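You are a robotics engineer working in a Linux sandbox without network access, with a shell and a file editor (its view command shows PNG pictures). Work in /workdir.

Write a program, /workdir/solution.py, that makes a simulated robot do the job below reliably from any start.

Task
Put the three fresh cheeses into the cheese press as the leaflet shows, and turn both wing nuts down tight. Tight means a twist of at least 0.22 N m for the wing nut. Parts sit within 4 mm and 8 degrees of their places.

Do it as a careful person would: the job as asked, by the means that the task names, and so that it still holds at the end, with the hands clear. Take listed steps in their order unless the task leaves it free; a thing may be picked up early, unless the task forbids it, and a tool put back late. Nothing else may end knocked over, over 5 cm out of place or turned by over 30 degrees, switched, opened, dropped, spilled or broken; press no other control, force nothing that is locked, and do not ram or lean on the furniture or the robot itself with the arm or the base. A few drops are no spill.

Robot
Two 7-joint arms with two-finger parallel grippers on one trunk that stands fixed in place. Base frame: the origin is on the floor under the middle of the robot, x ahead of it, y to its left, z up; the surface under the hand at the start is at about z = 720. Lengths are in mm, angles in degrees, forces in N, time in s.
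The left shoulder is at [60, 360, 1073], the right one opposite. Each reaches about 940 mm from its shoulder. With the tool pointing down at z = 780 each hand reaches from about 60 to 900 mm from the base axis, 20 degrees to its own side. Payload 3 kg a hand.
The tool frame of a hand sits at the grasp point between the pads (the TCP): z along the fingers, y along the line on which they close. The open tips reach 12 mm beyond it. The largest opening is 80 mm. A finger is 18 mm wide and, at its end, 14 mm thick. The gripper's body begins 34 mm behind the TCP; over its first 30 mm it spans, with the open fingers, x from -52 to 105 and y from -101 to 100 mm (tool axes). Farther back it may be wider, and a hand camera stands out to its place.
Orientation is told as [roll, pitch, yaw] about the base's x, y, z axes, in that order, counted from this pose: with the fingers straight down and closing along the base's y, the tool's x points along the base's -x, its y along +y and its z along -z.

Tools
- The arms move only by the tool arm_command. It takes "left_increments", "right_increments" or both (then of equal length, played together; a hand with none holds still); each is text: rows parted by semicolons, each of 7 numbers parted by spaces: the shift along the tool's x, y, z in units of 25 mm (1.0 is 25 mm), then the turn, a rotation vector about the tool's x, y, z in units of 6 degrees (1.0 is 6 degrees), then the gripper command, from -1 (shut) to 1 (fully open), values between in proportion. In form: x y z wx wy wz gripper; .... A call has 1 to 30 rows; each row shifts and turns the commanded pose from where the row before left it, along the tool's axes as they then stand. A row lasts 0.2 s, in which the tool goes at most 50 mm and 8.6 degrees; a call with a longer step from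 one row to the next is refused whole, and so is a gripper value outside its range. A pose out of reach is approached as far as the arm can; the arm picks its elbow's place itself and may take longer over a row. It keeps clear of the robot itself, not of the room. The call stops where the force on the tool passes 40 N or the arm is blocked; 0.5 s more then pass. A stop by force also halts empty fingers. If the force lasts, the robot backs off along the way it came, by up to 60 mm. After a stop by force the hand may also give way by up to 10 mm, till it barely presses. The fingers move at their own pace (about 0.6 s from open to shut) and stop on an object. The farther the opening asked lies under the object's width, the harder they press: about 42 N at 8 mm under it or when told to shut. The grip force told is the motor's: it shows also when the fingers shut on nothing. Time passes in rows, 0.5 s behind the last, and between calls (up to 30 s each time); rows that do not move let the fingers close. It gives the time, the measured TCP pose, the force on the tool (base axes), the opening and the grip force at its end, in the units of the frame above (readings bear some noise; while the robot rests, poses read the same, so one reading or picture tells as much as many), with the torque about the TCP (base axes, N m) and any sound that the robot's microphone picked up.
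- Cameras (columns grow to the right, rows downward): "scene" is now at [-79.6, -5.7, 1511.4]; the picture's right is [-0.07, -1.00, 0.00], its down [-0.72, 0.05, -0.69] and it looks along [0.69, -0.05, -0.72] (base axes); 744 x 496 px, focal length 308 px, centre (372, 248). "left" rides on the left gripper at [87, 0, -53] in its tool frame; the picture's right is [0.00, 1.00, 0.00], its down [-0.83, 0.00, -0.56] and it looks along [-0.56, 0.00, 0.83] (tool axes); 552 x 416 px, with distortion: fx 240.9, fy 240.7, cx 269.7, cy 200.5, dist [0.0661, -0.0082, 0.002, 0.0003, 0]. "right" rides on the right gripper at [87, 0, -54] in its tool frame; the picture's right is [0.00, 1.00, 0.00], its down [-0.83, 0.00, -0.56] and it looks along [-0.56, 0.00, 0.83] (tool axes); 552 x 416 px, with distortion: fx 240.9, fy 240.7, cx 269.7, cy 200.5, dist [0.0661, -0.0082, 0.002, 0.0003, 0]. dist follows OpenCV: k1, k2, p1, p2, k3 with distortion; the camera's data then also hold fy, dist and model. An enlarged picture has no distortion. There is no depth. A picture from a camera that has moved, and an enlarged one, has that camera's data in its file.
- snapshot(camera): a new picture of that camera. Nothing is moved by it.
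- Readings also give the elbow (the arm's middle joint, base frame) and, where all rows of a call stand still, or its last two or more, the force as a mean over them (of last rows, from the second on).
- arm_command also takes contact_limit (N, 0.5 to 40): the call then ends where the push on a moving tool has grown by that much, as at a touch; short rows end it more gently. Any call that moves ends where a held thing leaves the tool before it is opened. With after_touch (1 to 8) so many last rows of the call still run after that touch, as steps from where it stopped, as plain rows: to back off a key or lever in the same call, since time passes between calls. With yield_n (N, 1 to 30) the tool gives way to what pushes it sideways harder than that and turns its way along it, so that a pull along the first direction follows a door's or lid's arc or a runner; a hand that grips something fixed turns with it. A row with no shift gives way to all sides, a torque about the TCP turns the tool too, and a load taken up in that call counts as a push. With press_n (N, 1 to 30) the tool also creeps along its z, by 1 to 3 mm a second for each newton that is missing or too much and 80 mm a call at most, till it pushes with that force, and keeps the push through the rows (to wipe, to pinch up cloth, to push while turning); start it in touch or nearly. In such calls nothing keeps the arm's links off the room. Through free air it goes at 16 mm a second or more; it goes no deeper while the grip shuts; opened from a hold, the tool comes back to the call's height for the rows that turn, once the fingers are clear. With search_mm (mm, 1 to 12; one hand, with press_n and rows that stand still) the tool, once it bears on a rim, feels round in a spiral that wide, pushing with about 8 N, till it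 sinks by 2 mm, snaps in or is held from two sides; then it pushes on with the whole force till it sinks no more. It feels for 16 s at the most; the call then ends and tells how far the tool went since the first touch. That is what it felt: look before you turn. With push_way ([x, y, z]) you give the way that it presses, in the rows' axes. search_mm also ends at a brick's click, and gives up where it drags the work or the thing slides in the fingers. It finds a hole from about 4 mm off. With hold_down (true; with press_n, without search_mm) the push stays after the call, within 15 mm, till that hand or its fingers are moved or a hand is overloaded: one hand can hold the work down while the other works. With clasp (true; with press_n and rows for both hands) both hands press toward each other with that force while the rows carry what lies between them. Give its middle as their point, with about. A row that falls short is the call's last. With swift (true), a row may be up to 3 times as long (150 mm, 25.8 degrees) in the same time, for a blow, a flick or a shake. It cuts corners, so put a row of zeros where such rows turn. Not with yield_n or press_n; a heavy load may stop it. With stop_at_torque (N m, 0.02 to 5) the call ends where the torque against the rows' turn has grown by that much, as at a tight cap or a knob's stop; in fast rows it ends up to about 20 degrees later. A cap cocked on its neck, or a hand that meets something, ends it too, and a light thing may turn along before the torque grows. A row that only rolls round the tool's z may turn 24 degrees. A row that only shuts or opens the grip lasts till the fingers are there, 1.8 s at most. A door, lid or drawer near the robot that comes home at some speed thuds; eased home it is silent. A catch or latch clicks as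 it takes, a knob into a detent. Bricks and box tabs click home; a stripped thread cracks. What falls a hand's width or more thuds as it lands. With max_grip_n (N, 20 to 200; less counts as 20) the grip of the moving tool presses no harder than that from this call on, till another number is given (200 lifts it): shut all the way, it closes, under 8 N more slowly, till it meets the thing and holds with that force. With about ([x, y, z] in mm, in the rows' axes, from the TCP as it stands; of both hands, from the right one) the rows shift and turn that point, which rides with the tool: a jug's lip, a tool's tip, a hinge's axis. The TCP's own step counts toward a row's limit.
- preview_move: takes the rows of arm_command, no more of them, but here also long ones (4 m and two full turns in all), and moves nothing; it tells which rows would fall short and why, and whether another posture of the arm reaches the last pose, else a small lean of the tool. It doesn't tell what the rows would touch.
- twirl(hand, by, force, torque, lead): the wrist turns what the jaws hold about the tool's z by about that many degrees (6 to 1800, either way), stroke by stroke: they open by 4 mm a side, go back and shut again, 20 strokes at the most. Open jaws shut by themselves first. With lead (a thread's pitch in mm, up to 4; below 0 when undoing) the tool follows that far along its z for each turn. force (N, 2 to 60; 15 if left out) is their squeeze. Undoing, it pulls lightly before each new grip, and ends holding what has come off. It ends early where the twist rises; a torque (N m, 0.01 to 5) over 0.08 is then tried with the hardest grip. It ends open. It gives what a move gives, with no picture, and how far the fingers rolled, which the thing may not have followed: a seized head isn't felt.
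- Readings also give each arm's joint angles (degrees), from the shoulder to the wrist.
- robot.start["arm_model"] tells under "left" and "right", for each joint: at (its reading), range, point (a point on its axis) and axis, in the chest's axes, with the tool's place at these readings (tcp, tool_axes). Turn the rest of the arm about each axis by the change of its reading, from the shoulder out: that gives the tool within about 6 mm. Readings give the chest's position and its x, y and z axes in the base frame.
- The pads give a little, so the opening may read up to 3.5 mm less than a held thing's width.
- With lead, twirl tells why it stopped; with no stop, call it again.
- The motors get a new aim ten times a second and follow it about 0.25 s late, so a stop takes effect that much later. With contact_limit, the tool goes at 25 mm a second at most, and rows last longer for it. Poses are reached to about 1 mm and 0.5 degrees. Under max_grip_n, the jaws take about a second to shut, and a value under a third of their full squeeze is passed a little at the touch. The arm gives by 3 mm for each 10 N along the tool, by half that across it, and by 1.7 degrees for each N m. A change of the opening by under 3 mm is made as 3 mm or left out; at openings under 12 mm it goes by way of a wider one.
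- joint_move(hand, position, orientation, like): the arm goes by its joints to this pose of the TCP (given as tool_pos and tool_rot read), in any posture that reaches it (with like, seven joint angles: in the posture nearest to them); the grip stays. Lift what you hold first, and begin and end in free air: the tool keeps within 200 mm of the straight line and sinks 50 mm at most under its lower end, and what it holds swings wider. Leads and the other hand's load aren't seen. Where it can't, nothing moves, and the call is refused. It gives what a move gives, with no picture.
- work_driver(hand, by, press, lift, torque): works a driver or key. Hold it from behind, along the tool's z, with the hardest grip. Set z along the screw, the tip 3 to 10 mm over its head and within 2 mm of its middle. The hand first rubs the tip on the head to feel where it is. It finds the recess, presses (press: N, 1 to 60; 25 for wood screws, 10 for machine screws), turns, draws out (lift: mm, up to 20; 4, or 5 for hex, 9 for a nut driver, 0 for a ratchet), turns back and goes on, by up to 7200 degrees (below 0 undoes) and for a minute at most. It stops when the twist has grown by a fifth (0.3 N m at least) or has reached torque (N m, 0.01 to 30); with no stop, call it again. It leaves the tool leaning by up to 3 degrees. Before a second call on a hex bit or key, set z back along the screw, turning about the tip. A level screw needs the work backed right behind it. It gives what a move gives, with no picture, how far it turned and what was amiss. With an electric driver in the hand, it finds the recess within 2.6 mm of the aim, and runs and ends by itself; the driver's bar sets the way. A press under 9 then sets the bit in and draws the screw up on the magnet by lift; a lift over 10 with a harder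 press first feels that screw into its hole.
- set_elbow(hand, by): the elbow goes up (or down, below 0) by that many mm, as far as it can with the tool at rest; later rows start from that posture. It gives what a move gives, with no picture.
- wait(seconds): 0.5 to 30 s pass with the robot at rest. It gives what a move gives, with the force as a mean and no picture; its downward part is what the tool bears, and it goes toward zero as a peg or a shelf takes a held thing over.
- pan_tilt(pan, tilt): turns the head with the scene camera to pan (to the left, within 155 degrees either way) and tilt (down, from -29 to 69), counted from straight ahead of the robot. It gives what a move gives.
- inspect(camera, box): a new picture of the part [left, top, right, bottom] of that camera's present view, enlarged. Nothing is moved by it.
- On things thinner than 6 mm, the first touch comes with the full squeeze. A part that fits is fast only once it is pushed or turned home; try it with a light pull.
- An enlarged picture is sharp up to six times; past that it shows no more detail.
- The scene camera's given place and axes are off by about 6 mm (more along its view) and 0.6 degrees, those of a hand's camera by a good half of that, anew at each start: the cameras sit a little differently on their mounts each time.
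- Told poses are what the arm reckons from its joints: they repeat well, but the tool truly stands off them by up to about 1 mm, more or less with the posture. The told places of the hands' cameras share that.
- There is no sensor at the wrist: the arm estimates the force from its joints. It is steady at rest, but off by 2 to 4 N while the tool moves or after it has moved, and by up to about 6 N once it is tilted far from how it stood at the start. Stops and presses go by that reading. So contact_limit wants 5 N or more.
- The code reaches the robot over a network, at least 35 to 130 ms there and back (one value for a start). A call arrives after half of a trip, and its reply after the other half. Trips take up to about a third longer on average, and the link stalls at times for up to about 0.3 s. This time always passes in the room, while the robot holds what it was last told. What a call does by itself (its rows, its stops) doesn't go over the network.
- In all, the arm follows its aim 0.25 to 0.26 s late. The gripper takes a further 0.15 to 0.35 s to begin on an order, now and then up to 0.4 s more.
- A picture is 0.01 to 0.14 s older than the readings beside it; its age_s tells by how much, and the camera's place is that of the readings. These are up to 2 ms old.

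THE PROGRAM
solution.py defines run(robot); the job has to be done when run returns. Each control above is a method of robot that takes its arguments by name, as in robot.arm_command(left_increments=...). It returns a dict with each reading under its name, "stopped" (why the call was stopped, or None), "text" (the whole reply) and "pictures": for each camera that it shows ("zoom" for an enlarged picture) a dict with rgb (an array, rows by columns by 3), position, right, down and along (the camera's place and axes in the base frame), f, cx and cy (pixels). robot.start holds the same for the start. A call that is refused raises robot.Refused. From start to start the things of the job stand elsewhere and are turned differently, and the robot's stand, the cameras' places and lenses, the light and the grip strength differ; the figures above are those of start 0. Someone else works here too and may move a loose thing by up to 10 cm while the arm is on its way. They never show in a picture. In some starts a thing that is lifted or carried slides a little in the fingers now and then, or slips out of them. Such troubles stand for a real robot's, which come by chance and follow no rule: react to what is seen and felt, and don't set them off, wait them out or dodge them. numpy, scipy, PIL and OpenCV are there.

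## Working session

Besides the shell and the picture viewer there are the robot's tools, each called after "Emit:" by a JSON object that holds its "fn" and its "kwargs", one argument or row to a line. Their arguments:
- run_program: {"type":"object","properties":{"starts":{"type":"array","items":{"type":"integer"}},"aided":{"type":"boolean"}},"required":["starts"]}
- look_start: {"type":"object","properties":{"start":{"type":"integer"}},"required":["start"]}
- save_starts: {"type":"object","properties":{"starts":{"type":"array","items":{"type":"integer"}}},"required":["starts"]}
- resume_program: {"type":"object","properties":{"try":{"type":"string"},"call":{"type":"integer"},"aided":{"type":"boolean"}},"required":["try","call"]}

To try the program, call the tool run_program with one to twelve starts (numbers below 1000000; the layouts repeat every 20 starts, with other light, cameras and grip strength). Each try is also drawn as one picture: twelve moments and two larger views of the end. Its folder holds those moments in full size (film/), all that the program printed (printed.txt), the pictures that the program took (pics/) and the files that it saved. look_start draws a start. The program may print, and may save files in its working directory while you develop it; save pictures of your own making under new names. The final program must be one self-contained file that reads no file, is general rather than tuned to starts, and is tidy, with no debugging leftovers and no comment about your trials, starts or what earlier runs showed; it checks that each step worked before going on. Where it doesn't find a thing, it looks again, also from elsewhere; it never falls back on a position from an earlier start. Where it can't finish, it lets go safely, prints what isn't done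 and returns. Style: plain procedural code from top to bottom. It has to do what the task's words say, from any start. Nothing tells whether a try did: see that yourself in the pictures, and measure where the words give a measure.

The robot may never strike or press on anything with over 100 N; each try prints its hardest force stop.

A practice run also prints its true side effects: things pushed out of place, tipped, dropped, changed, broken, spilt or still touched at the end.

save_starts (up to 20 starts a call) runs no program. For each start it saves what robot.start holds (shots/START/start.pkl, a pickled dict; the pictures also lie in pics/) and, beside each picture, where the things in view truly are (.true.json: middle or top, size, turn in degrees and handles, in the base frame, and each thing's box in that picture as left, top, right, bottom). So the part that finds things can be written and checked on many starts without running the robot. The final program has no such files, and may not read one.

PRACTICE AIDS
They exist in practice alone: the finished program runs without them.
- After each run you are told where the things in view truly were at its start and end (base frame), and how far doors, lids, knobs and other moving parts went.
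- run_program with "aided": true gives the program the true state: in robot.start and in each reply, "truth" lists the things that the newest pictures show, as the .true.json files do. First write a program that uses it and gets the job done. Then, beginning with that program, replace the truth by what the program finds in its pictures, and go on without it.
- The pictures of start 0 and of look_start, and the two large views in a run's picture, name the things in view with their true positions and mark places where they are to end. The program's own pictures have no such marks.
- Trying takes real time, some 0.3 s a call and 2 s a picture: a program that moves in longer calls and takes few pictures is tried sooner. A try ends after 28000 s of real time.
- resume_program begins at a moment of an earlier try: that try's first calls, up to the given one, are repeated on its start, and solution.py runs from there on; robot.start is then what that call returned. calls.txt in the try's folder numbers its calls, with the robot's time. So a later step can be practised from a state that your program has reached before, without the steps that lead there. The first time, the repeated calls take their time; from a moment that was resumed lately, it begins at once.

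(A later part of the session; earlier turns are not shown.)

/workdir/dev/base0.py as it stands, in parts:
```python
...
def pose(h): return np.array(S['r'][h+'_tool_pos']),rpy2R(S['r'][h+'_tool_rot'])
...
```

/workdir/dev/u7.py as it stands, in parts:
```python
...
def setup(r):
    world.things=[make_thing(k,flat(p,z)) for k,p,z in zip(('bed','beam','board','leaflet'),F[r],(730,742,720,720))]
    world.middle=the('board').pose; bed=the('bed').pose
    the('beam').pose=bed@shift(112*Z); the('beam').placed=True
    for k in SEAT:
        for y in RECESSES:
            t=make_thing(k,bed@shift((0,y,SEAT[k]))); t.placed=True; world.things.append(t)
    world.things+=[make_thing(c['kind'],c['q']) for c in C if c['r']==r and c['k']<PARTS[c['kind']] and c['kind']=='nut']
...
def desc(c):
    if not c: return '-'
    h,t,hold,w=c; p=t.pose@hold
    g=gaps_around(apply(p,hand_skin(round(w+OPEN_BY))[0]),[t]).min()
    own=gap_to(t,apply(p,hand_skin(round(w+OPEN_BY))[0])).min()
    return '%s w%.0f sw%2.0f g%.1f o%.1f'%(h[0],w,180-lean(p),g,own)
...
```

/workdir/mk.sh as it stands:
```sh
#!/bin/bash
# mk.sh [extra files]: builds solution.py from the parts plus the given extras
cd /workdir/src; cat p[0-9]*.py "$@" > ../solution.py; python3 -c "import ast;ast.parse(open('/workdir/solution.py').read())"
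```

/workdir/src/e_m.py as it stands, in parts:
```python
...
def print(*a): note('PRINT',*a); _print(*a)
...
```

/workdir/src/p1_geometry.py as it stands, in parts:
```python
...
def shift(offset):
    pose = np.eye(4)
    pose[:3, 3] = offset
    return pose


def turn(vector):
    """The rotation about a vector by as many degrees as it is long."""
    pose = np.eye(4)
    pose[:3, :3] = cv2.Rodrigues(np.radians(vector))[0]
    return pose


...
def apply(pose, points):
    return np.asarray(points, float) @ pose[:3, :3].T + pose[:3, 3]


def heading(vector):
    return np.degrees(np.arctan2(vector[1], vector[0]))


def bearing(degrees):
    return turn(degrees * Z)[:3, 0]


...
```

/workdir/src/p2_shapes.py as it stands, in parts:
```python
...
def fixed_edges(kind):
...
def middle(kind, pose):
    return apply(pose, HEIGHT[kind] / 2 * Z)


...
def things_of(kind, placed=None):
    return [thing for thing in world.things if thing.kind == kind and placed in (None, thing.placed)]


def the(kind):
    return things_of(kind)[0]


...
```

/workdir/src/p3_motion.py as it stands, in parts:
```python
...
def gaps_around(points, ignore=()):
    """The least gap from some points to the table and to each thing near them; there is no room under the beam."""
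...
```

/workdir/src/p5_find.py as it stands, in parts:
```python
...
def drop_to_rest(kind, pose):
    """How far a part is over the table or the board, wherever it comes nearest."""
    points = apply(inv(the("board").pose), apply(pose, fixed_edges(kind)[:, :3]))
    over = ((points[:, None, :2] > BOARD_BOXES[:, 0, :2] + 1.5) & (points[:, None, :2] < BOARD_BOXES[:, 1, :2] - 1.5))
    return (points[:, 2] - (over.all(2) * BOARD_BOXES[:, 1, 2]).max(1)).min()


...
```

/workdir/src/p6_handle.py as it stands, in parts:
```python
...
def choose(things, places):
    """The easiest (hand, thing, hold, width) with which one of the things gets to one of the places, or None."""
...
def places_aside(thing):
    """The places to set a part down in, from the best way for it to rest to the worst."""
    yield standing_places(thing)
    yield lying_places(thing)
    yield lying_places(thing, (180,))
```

```bash
cd /workdir/dev; export OMP_NUM_THREADS=1; cat u18.py; timeout 500 python3 u18.py; tail -30 ../runs/039_start71/notes.txt | cut -c1-200
```

```text
exec(open('/workdir/dev/lib.py').read())
offline()
L=load('039*start71'); lstate('039*start71','recover',1); fake(L,105)
for t in world.things: print(t.kind,t.placed,fmt(t.pose))
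nut=min(things_of('nut'),key=lambda p:lean(p.pose)); print(fmt(nut.pose),apply(inv(the('board').pose),middle('nut',nut.pose)), wrap(heading(nut.pose[2,:3])-90,180))
for dr,hold,w in holds(nut,False):
    for sp in (hold,hold@turn(180*Z)):
        p=nut.pose@sp
        f,b=(apply(p,s) for s in hand_skin(round(w+OPEN_BY)))
        fg,bg,ag=gaps_around(f,[nut]).min(),gaps_around(b).min(),gaps_around(forearm_skin('right',p)).min()
        if fg>-1.5: print(w,hold[:3,3].round(),round(180-lean(hold)),att('right',p),'f %.1f b %.1f a %.1f reach %.0f'%(fg,bg,ag,LONGEST_STRETCH-stretch('right',p)),pose_cost('right',p,w+OPEN_BY,[nut]))
bed False [761.4 -58.5 730. ] ax [-0. -0.  1.] yaw 0.5
beam True [761.4 -58.5 842. ] ax [-0. -0.  1.] yaw 0.5
board False [711.4 -59.4 720. ] ax [-0.  0.  1.] yaw 0.6
leaflet False [1052.9 -151.6  720. ] ax [0. 0. 1.] yaw 12.4
mould True [759.8  19.1 756. ] ax [-0. -0.  1.] yaw -89.4
mould True [761.2 -55.4 756. ] ax [-0. -0.  1.] yaw -59.5
mould True [ 761.9 -134.5  756. ] ax [-0. -0.  1.] yaw -29.4
cheese True [760.6  19.6 760. ] ax [-0. -0.  1.] yaw 30.6
cheese True [761.5 -57.4 760. ] ax [-0. -0.  1.] yaw 0.6
cheese True [ 762.6 -136.2  760. ] ax [-0. -0.  1.] yaw 105.5
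follower True [ 761.9 -134.5  800. ] ax [-0. -0.  1.] yaw 15.5
follower True [761.2 -55.4 800. ] ax [-0. -0.  1.] yaw -44.4
follower True [759.8  19.1 800. ] ax [-0. -0.  1.] yaw 60.9
nut False [ 839.5 -295.2  728.3] ax [-0.43  0.9   0.03] yaw -154.1
nut False [ 722.9 -469.9  736.9] ax [-0.64 -0.77 -0.03] yaw -39.1
[ 839.5 -295.2  728.3] ax [-0.43  0.9   0.03] yaw -154.1 [ 121.18 -227.05    8.66] -20.387753999004545
11 [ 7. 15.  1.] 106 sw 18,3 roll 156 f 4.3 b 20.0 a 65.2 reach -2 inf
11 [ 7. 15.  1.] 106 sw 18,3 roll -24 f 4.3 b 20.0 a 65.2 reach -2 inf
11 [ 7. 15.  2.] 102 sw 14,2 roll 156 f 5.7 b 14.7 a 48.8 reach 5 inf
11 [ 7. 15.  2.] 102 sw 14,2 roll -24 f 5.7 b 14.7 a 48.8 reach 5 3.0918001646331144
11 [ 7. 15.  3.] 98 sw 11,-0 roll 156 f 4.8 b 10.0 a 32.0 reach 11 inf
11 [ 7. 15.  3.] 98 sw 11,-0 roll -24 f 4.8 b 10.0 a 32.0 reach 11 3.140510001955186
11 [ 7. 15.  4.] 94 sw 7,-2 roll 155 f 4.0 b 6.0 a 18.1 reach 17 inf
11 [ 7. 15.  4.] 94 sw 7,-2 roll -25 f 4.0 b 6.0 a 18.1 reach 17 3.9262809932108964
11 [ 7. 15.  6.] 90 sw 4,-3 roll 155 f 3.1 b 2.4 a 17.5 reach 22 inf
11 [ 7. 15.  6.] 90 sw 4,-3 roll -25 f 3.1 b 2.4 a 17.5 reach 22 inf
11 [ 7. 15.  7.] 86 sw -0,-5 roll 155 f 1.6 b -3.9 a 19.6 reach 27 inf
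11 [ 7. 15.  7.] 86 sw -0,-5 roll -25 f 1.6 b -3.9 a 19.6 reach 27 inf
11 [ 7. 15.  8.] 82 sw -4,-7 roll 155 f -0.3 b -7.8 a 23.9 reach 31 inf
11 [ 7. 15.  8.] 82 sw -4,-7 roll -25 f -0.3 b -7.8 a 23.9 reach 31 inf
11 [ 5. 15.  1.] 106 sw 16,8 roll 155 f 4.2 b 19.9 a 74.2 reach -18 inf
11 [ 5. 15.  1.] 106 sw 16,8 roll -25 f 4.2 b 19.9 a 74.2 reach -18 inf
11 [ 5. 15.  2.] 102 sw 12,6 roll 155 f 5.8 b 14.6 a 62.7 reach -12 inf
11 [ 5. 15.  2.] 102 sw 12,6 roll -25 f 5.8 b 14.6 a 62.7 reach -12 inf
11 [ 5. 15.  3.] 98 sw 9,4 roll 155 f 4.9 b 9.8 a 43.5 reach -5 inf
11 [ 5. 15.  3.] 98 sw 9,4 roll -25 f 4.9 b 9.8 a 43.5 reach -5 inf
11 [ 6. 15.  4.] 94 sw 5,3 roll 155 f 4.0 b 5.5 a 26.3 reach 0 inf
11 [ 6. 15.  4.] 94 sw 5,3 roll -25 f 4.0 b 5.5 a 26.3 reach 0 4.749344595596038
11 [ 6. 15.  6.] 90 sw 1,1 roll 155 f 3.1 b 1.9 a 11.4 reach 6 inf
11 [ 6. 15.  6.] 90 sw 1,1 roll -25 f 3.1 b 1.9 a 11.4 reach 6 inf
11 [ 6. 15.  7.] 86 sw -2,-1 roll 155 f 1.6 b -3.2 a 10.7 reach 11 inf
11 [ 6. 15.  7.] 86 sw -2,-1 roll -25 f 1.6 b -3.2 a 10.7 reach 11 inf
11 [ 5. 15.  8.] 82 sw -6,-2 roll 155 f -0.3 b -6.7 a 10.9 reach 15 inf
11 [ 5. 15.  8.] 82 sw -6,-2 roll -25 f -0.3 b -6.7 a 10.9 reach 15 inf
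11 [ 4. 14.  1.] 106 sw 14,12 roll 155 f 3.1 b 20.3 a 78.7 reach -35 inf
11 [ 4. 14.  1.] 106 sw 14,12 roll -25 f 3.1 b 20.3 a 78.7 reach -35 inf
11 [ 4. 15.  2.] 102 sw 10,11 roll 155 f 5.0 b 15.2 a 68.8 reach -29 inf
11 [ 4. 15.  2.] 102 sw 10,11 roll -25 f 5.0 b 15.2 a 68.8 reach -29 inf
11 [ 4. 15.  3.] 98 sw 7,9 roll 155 f 5.0 b 10.4 a 54.3 reach -23 inf
11 [ 4. 15.  3.] 98 sw 7,9 roll -25 f 5.0 b 10.4 a 54.3 reach -23 inf
11 [ 4. 15.  4.] 94 sw 3,7 roll 155 f 4.1 b 6.2 a 39.7 reach -17 inf
11 [ 4. 15.  4.] 94 sw 3,7 roll -25 f 4.1 b 6.2 a 39.7 reach -17 inf
11 [ 4. 15.  6.] 90 sw -1,6 roll 155 f 2.9 b 3.1 a 27.3 reach -12 inf
11 [ 4. 15.  6.] 90 sw -1,6 roll -25 f 2.9 b 3.1 a 27.3 reach -12 inf
11 [ 4. 15.  7.] 86 sw -4,4 roll 155 f 1.2 b 1.0 a 16.3 reach -7 inf
11 [ 4. 15.  7.] 86 sw -4,4 roll -25 f 1.2 b 1.0 a 16.3 reach -7 inf
11 [ 4. 15.  8.] 82 sw -8,2 roll 155 f -0.7 b -0.8 a 1.0 reach -2 inf
11 [ 4. 15.  8.] 82 sw -8,2 roll -25 f -0.7 b -0.8 a 1.0 reach -2 inf
11 [ 3. 14.  1.] 106 sw 12,17 roll 154 f 2.1 b 20.7 a 82.7 reach -53 inf
11 [ 3. 14.  1.] 106 sw 12,17 roll -26 f 2.1 b 20.7 a 82.7 reach -53 inf
11 [ 3. 14.  2.] 102 sw 8,15 roll 154 f 4.0 b 17.9 a 73.5 reach -47 inf
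11 [ 3. 14.  2.] 102 sw 8,15 roll -26 f 4.0 b 17.9 a 73.5 reach -47 inf
11 [ 3. 15.  3.] 98 sw 4,14 roll 155 f 5.0 b 13.5 a 63.1 reach -41 inf
11 [ 3. 15.  3.] 98 sw 4,14 roll -25 f 5.0 b 13.5 a 63.1 reach -41 inf
11 [ 3. 15.  4.] 94 sw 1,12 roll 155 f 4.1 b 9.9 a 45.9 reach -35 inf
11 [ 3. 15.  4.] 94 sw 1,12 roll -25 f 4.1 b 9.9 a 45.9 reach -35 inf
11 [ 3. 15.  6.] 90 sw -3,10 roll 155 f 2.6 b 7.1 a 34.8 reach -30 inf
11 [ 3. 15.  6.] 90 sw -3,10 roll -25 f 2.6 b 7.1 a 34.8 reach -30 inf
11 [ 3. 15.  7.] 86 sw -7,8 roll 156 f 0.8 b 4.5 a 25.6 reach -25 inf
11 [ 3. 15.  7.] 86 sw -7,8 roll -24 f 0.8 b 4.5 a 25.6 reach -25 inf
11 [ 3. 15.  8.] 82 sw -10,7 roll 156 f -1.1 b 1.9 a 14.9 reach -20 inf
11 [ 3. 15.  8.] 82 sw -10,7 roll -24 f -1.1 b 1.9 a 14.9 reach -20 inf
11 [ 0. 14.  1.] 106 sw 8,26 roll 153 f 1.0 b 16.3 a 88.5 reach -90 inf
11 [ 0. 14.  1.] 106 sw 8,26 roll -27 f 1.0 b 16.3 a 88.5 reach -90 inf
11 [ 0. 14.  2.] 102 sw 4,24 roll 153 f 2.7 b 23.5 a 80.6 reach -84 inf
11 [ 0. 14.  2.] 102 sw 4,24 roll -27 f 2.7 b 23.5 a 80.6 reach -84 inf
11 [ 0. 14.  3.] 98 sw 0,23 roll 154 f 4.5 b 22.9 a 72.2 reach -79 inf
11 [ 0. 14.  3.] 98 sw 0,23 roll -26 f 4.5 b 22.9 a 72.2 reach -79 inf
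11 [ 0. 15.  4.] 94 sw -3,21 roll 155 f 4.1 b 19.0 a 60.9 reach -73 inf
11 [ 0. 15.  4.] 94 sw -3,21 roll -25 f 4.1 b 19.0 a 60.9 reach -73 inf
11 [ 0. 15.  6.] 90 sw -7,19 roll 155 f 2.4 b 13.9 a 46.7 reach -68 inf
11 [ 0. 15.  6.] 90 sw -7,19 roll -25 f 2.4 b 13.9 a 46.7 reach -68 inf
11 [ 0. 15.  7.] 86 sw -11,17 roll 156 f 0.7 b 6.3 a 37.6 reach -62 inf
11 [ 0. 15.  7.] 86 sw -11,17 roll -24 f 0.7 b 6.3 a 37.6 reach -62 inf
11 [ 0. 14.  8.] 82 sw -15,16 roll 157 f -1.1 b 0.2 a 26.2 reach -57 inf
11 [ 0. 14.  8.] 82 sw -15,16 roll -23 f -1.1 b 0.2 a 26.2 reach -57 inf
11 [-3. 14.  1.] 106 sw 4,35 roll 151 f 0.7 b 2.7 a 90.8 reach -128 inf
11 [-3. 14.  1.] 106 sw 4,35 roll -29 f 0.7 b 12.2 a 90.8 reach -128 inf
11 [-3. 14.  2.] 102 sw 0,33 roll 152 f 2.4 b 4.7 a 84.4 reach -123 inf
11 [-3. 14.  2.] 102 sw 0,33 roll -28 f 2.4 b 18.9 a 84.4 reach -123 inf
11 [-3. 15.  3.] 98 sw -4,32 roll 153 f 4.0 b 6.4 a 75.2 reach -118 inf
11 [-3. 15.  3.] 98 sw -4,32 roll -27 f 4.0 b 25.4 a 75.2 reach -118 inf
11 [-3. 15.  4.] 94 sw -8,30 roll 154 f 4.6 b 7.8 a 65.7 reach -112 inf
11 [-3. 15.  4.] 94 sw -8,30 roll -26 f 4.6 b 20.9 a 65.7 reach -112 inf
11 [-3. 15.  6.] 90 sw -12,28 roll 155 f 2.9 b 9.0 a 53.0 reach -107 inf
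11 [-3. 15.  6.] 90 sw -12,28 roll -25 f 2.9 b 13.4 a 53.0 reach -107 inf
11 [-3. 15.  7.] 86 sw -15,26 roll 156 f 1.3 b 6.0 a 43.7 reach -102 inf
11 [-3. 15.  7.] 86 sw -15,26 roll -24 f 1.3 b 6.0 a 43.7 reach -102 inf
11 [-3. 15.  8.] 82 sw -19,24 roll 157 f -0.3 b -0.6 a 31.1 reach -96 inf
11 [-3. 15.  8.] 82 sw -19,24 roll -23 f -0.3 b -0.6 a 31.1 reach -96 inf
11 [-4. 14.  1.] 106 sw 2,39 roll 151 f 0.9 b -7.6 a 90.8 reach -147 inf
11 [-4. 14.  1.] 106 sw 2,39 roll -29 f 0.9 b 10.3 a 90.8 reach -147 inf
11 [-4. 15.  2.] 102 sw -2,38 roll 152 f 2.5 b -5.7 a 84.5 reach -142 inf
11 [-4. 15.  2.] 102 sw -2,38 roll -28 f 2.5 b 16.6 a 84.5 reach -142 inf
11 [-4. 15.  3.] 98 sw -6,36 roll 153 f 4.0 b -4.1 a 76.7 reach -138 inf
11 [-4. 15.  3.] 98 sw -6,36 roll -27 f 4.0 b 22.8 a 76.7 reach -138 inf
11 [-4. 15.  4.] 94 sw -10,34 roll 154 f 5.2 b -2.7 a 65.7 reach -132 inf
11 [-4. 15.  4.] 94 sw -10,34 roll -26 f 5.2 b 21.7 a 65.7 reach -132 inf
11 [-4. 15.  6.] 90 sw -14,33 roll 155 f 3.4 b -1.6 a 54.3 reach -127 inf
11 [-4. 15.  6.] 90 sw -14,33 roll -25 f 3.4 b 14.1 a 54.3 reach -127 inf
11 [-4. 15.  7.] 86 sw -18,31 roll 157 f 1.8 b -1.6 a 43.4 reach -121 inf
11 [-4. 15.  7.] 86 sw -18,31 roll -23 f 1.8 b 6.3 a 43.4 reach -121 inf
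11 [-4. 15.  8.] 82 sw -21,29 roll 158 f 0.3 b -2.7 a 31.2 reach -116 inf
11 [-4. 15.  8.] 82 sw -21,29 roll -22 f 0.3 b -0.3 a 31.2 reach -116 inf
11 [-4. 15.  9.] 78 sw -25,27 roll 159 f -1.3 b -5.3 a 19.6 reach -110 inf
11 [-4. 15.  9.] 78 sw -25,27 roll -21 f -1.3 b -5.3 a 19.6 reach -110 inf
11 [-5. 15.  1.] 106 sw 0,44 roll 150 f 1.1 b -17.8 a 82.9 reach -166 inf
11 [-5. 15.  1.] 106 sw 0,44 roll -30 f 1.1 b 8.4 a 82.9 reach -166 inf
11 [-5. 15.  2.] 102 sw -4,42 roll 151 f 2.6 b -16.1 a 83.3 reach -162 inf
11 [-5. 15.  2.] 102 sw -4,42 roll -29 f 2.6 b 14.3 a 83.3 reach -162 inf
11 [-5. 15.  3.] 98 sw -8,41 roll 153 f 4.0 b -14.6 a 75.4 reach -157 inf
11 [-5. 15.  3.] 98 sw -8,41 roll -27 f 4.0 b 17.6 a 75.4 reach -157 inf
11 [-6. 15.  4.] 94 sw -12,39 roll 154 f 5.5 b -13.3 a 67.4 reach -152 inf
11 [-6. 15.  4.] 94 sw -12,39 roll -26 f 5.5 b 18.9 a 67.4 reach -152 inf
11 [-6. 15.  6.] 90 sw -16,37 roll 155 f 4.0 b -12.2 a 55.3 reach -147 inf
11 [-6. 15.  6.] 90 sw -16,37 roll -25 f 4.0 b 15.4 a 55.3 reach -147 inf
11 [-6. 15.  7.] 86 sw -20,35 roll 157 f 2.3 b -12.1 a 43.0 reach -141 inf
11 [-6. 15.  7.] 86 sw -20,35 roll -23 f 2.3 b 8.1 a 43.0 reach -141 inf
11 [-5. 15.  8.] 82 sw -24,33 roll 158 f 0.9 b -13.1 a 29.7 reach -135 inf
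11 [-5. 15.  8.] 82 sw -24,33 roll -22 f 0.9 b 2.2 a 29.7 reach -135 inf
11 [-5. 15.  9.] 78 sw -27,31 roll 160 f -0.6 b -14.4 a 17.9 reach -129 inf
11 [-5. 15.  9.] 78 sw -27,31 roll -20 f -0.6 b -3.3 a 17.9 reach -129 inf
11 [-7. 15.  1.] 106 sw -2,48 roll 149 f 1.2 b -28.0 a 63.5 reach -185 inf
11 [-7. 15.  1.] 106 sw -2,48 roll -31 f 1.2 b -6.7 a 63.5 reach -185 inf
11 [-7. 15.  2.] 102 sw -6,47 roll 151 f 2.6 b -26.3 a 67.3 reach -181 inf
11 [-7. 15.  2.] 102 sw -6,47 roll -29 f 2.6 b -5.1 a 67.3 reach -181 inf
11 [-7. 15.  3.] 98 sw -10,45 roll 152 f 4.0 b -24.9 a 71.4 reach -177 inf
11 [-7. 15.  3.] 98 sw -10,45 roll -28 f 4.0 b -3.1 a 71.4 reach -177 inf
11 [-7. 15.  4.] 94 sw -14,43 roll 154 f 5.3 b -23.7 a 64.8 reach -172 inf
11 [-7. 15.  4.] 94 sw -14,43 roll -26 f 5.3 b -0.6 a 64.8 reach -172 inf
11 [-7. 15.  6.] 90 sw -18,42 roll 156 f 4.5 b -22.7 a 54.6 reach -166 inf
11 [-7. 15.  6.] 90 sw -18,42 roll -24 f 4.5 b 2.4 a 54.6 reach -166 inf
11 [-7. 15.  7.] 86 sw -22,40 roll 157 f 2.8 b -22.5 a 46.4 reach -161 inf
11 [-7. 15.  7.] 86 sw -22,40 roll -23 f 2.8 b 5.8 a 46.4 reach -161 inf
11 [-7. 15.  8.] 82 sw -26,37 roll 159 f 1.4 b -23.5 a 33.7 reach -154 inf
11 [-7. 15.  8.] 82 sw -26,37 roll -21 f 1.4 b 1.8 a 33.7 reach -154 inf
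11 [-7. 15.  9.] 78 sw -30,35 roll 160 f 0.0 b -24.6 a 18.7 reach -148 inf
11 [-7. 15.  9.] 78 sw -30,35 roll -20 f 0.0 b -3.4 a 18.7 reach -148 inf
11 [-7. 15. 10.] 74 sw -34,33 roll 162 f -1.3 b -26.0 a 3.8 reach -141 inf
11 [-7. 15. 10.] 74 sw -34,33 roll -18 f -1.3 b -8.8 a 3.8 reach -141 inf
 865.2   POSTURE right [ 115.   31. -136.  149.   26.   57.  -41.] [430.1, -500.2, 1020.4]
 870.4   joint_move right [ 115.   31. -136.  149.   26.   57.  -41.] -> [-27. -23.   7. 150.   3.  53. -23.] [429.5, -500.0, 1020.3] 5.2s
 871.7 SAVE start_nut_-128.0_552 call 552
 871.7 real 963
 871.7 choose []->('bed', 0) none cpu 76
 885.5 examine nut #127 0.78 d [-0.3  0.   0.6] [-0.1  0.2 -0.1] ERR [-0.1 -0.4  0.2] tilt 88.6/88
 885.5 choose nut->('bed', 0) none cpu 77
 885.5 choose nut->('board', 0) none cpu 78
 885.5 choose nut->('board', 90) none cpu 78
 885.5 choose nut->('board', 180) none cpu 78
 885.5 PRINT start the right nut: no nut can be brought to its place
 885.5 SAVE recover_9_558 call 558
 885.5 real 975
 892.9   POSTURE right [ 115.   31. -137.  150.   25.   57.  -41.] [430.0, -499.5, 1019.9]
 893.8   POSTURE right [ 115.   31. -136.  150.   25.   57.  -40.] [430.4, -499.6, 1020.4]
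 899.0   joint_move right [ 115.   31. -136.  150.   25.   57.  -40.] -> [-27. -23.   6. 150.   3.  53. -23.] [429.6, -500.3, 1019.8] 5.2s
 916.4 find_bed_again d [-0.2 -0.3 -0. ] [ 0.  0. -0.] ERR [  1.   -1.1 -56. ] tilt 0.0/0 beyond -27
 916.4 SAVE start_nut_-128.0_576 call 576
 916.4 real 999
 916.4 choose []->('bed', 0) none cpu 79
 929.5 examine nut #133 0.81 d [ 0.1 -0.1 -0.1] [0.3 0.5 0.1] ERR [ 0.  -0.5  0.2] tilt 88.2/88
 929.5 choose nut->('bed', 0) none cpu 80
 929.5 choose nut->('board', 0) none cpu 80
 929.5 choose nut->('board', 90) none cpu 80
 929.5 choose nut->('board', 180) none cpu 81
 929.5 PRINT start the right nut: no nut can be brought to its place
 938.2   joint_move right [ 10. -26. -31. 150. -16.  54.  -8.] -> [-28. -23.   6. 151.   4.  52. -24.] [429.8, -500.2, 1019.6] 2.0s
 938.2 PRINT Not done: start the right nut, start the left nut, tighten the nuts
 938.2 cpu 81 calls 585 pics 135
 938.2 real 1015
```

View /workdir/runs/039_start71/film.png

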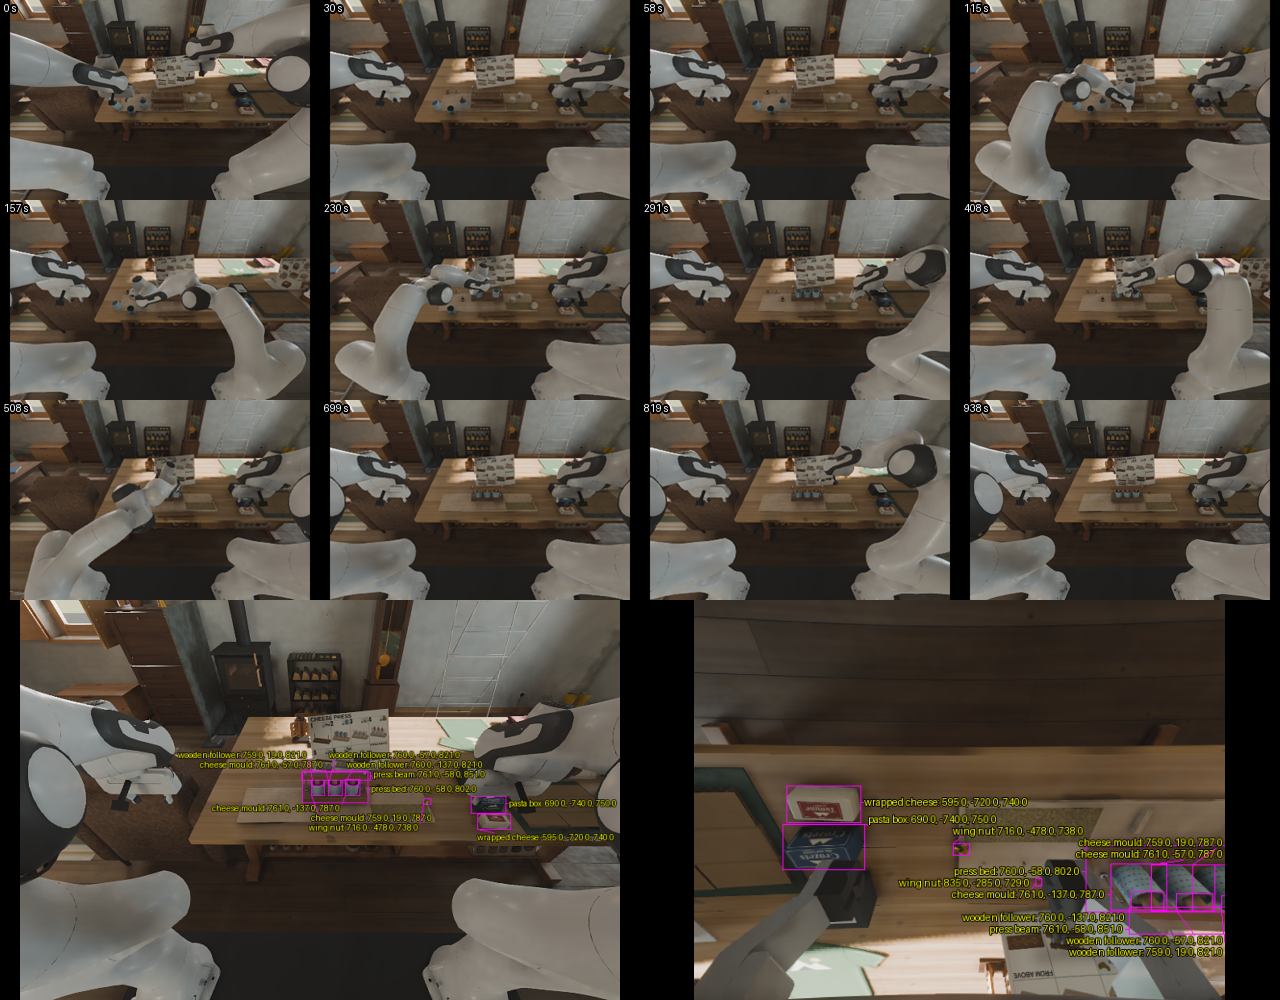

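```bash
cd /workdir/dev; export OMP_NUM_THREADS=1; cat > u20.py <<'E'
exec(open('/workdir/dev/u7.py').read().split("def job")[0])
def job(r):
    rng=np.random.default_rng(hash(r)%1000+int(sys.argv[1])); out=[]
    for k in range(6):
        setup(r); board=the('board'); nuts=things_of('nut'); nut=nuts[k%2]
        for _ in range(50):
            c=middle('nut',nut.pose)+rng.uniform(50,100)*bearing(rng.uniform(0,360))
            p=shift((*c[:2],740))@turn(rng.uniform(0,360)*Z)@turn(90*X)@turn(rng.choice([-18.5,18.5])*Z)@shift(-11*Z)
            p=shift(-drop_to_rest('nut',p)*Z)@p
            pts=apply(p,fixed_edges('nut')[:,:3])
            b=apply(inv(board.pose),pts)
            inside=(abs(b[:,0])<112)&(abs(b[:,1])<425)
            if inside.all()==inside.any() and gaps_around(pts,[nut,board])[1:].min(initial=9)>2: break
        nut.pose=p
        c=next(filter(None,(choose([nut],pl) for pl in places_aside(nut))),None)
        out.append('%s b%s at %s yawz %4.0f %s'%(r[-3:],apply(inv(board.pose),middle('nut',nut.pose)).round(),middle('nut',p).round(),heading(nut.pose[:3,2]),desc(c) if c else 'STUCK'))
    return '\n'.join(out)
if __name__=='__main__':
    with Pool(2) as p:
        for o in p.imap(job,list(F)): print(o,flush=True)
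E
timeout 570 python3 u20.py 1 > u20.out; grep -c . u20.out; grep STUCK u20.out; grep -h "not where it was\|missed" ../runs/03[0-9]*/notes.txt | grep PRINT | cut -c8- | sort | uniq -c | sort -rn | head -20
```

```text
120
101 b[ 159. -225.    9.] at [ 878. -139.  729.] yawz  126 STUCK
102 b[ 135. -304.    9.] at [ 862. -374.  729.] yawz   34 STUCK
107 b[  54. -145.   19.] at [ 768. -202.  739.] yawz   18 STUCK
109 b[ 163. -356.    9.] at [ 883. -395.  729.] yawz    4 STUCK
110 b[ 143. -199.    9.] at [ 904. -311.  729.] yawz -129 STUCK
114 b[ 153. -376.    9.] at [ 891. -443.  729.] yawz  -89 STUCK
115 b[ 141. -159.    9.] at [ 868. -153.  729.] yawz   73 STUCK
115 b[ 143. -138.    9.] at [ 870. -132.  729.] yawz   83 STUCK
      7 PRINT start the right nut: the fingers have missed the nut
      4 PRINT put the right cheese in: the fingers have missed the cheese
      3 PRINT start the left nut: the fingers have missed the nut
      3 PRINT put the right mould in: a mould is not where it was
      3 PRINT put the middle follower in: a follower is not where it was
      2 PRINT the fingers have missed the nut
      2 PRINT start the right nut: a nut is not where it was
      2 PRINT start the left nut: a nut is not where it was
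      2 PRINT put the middle follower in: the mould is not where it was
      2 PRINT put the beam on: a beam is not where it was
      1 PRINT start the left nut: the fingers have missed the nut's hub
      1 PRINT put the right mould in: the fingers have missed the mould
      1 PRINT put the middle mould in: a mould is not where it was
      1 PRINT put the left mould in: a mould is not where it was
      1 PRINT put the left cheese in: a cheese is not where it was
      1 PRINT a nut is not where it was
```

```bash
cd /workdir; ./mk.sh dbg.py e_m.py; cat dev/sum.py
```

```text
import sys,glob,re
for d in sorted(glob.glob('/workdir/runs/%s*'%sys.argv[1]),key=lambda d:int(d.split('start')[-1])):
    try: L=open(d+'/notes.txt').read().split('\n')
    except: continue
    print('==',d.split('/')[-1],L[-3][:60],L[-2][7:])
    low=0
    for l in L:
        if 'LOW ELBOW' in l or 'POSTURE' in l:
            low+=1
            if low<3: print(l[:150])
            continue
        bad=False
        m=re.search(r'ERR \[([^\]]*)\]',l)
        if m:
            e=[float(x) for x in m.group(1).split()]
            if 'bed' in l or 'find_press' in l: e[2]+=56
            if max(abs(x) for x in e)>4: bad=True
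        m=re.match(r'\s*[\d.]+ (examine \w+ #\d+|fit_load #\d+|fit_base \w+|fit_rods|see_on_rod) ([\d.]+)',l)
        if m and float(m.group(2))<0.5: bad=True
        if bad or 'SHORT' in l or 'find_on' in l or 'PRINT' in l or 'SLIP' in l or 'False ERR' in l or 'catch_thread False' in l or 'find_beam' in l or 'find_again' in l or ('STOP' in l and not re.search('as much as was asked|torque grew|left the tool',l)) or "missing ['" in l: print(l[:190])
```

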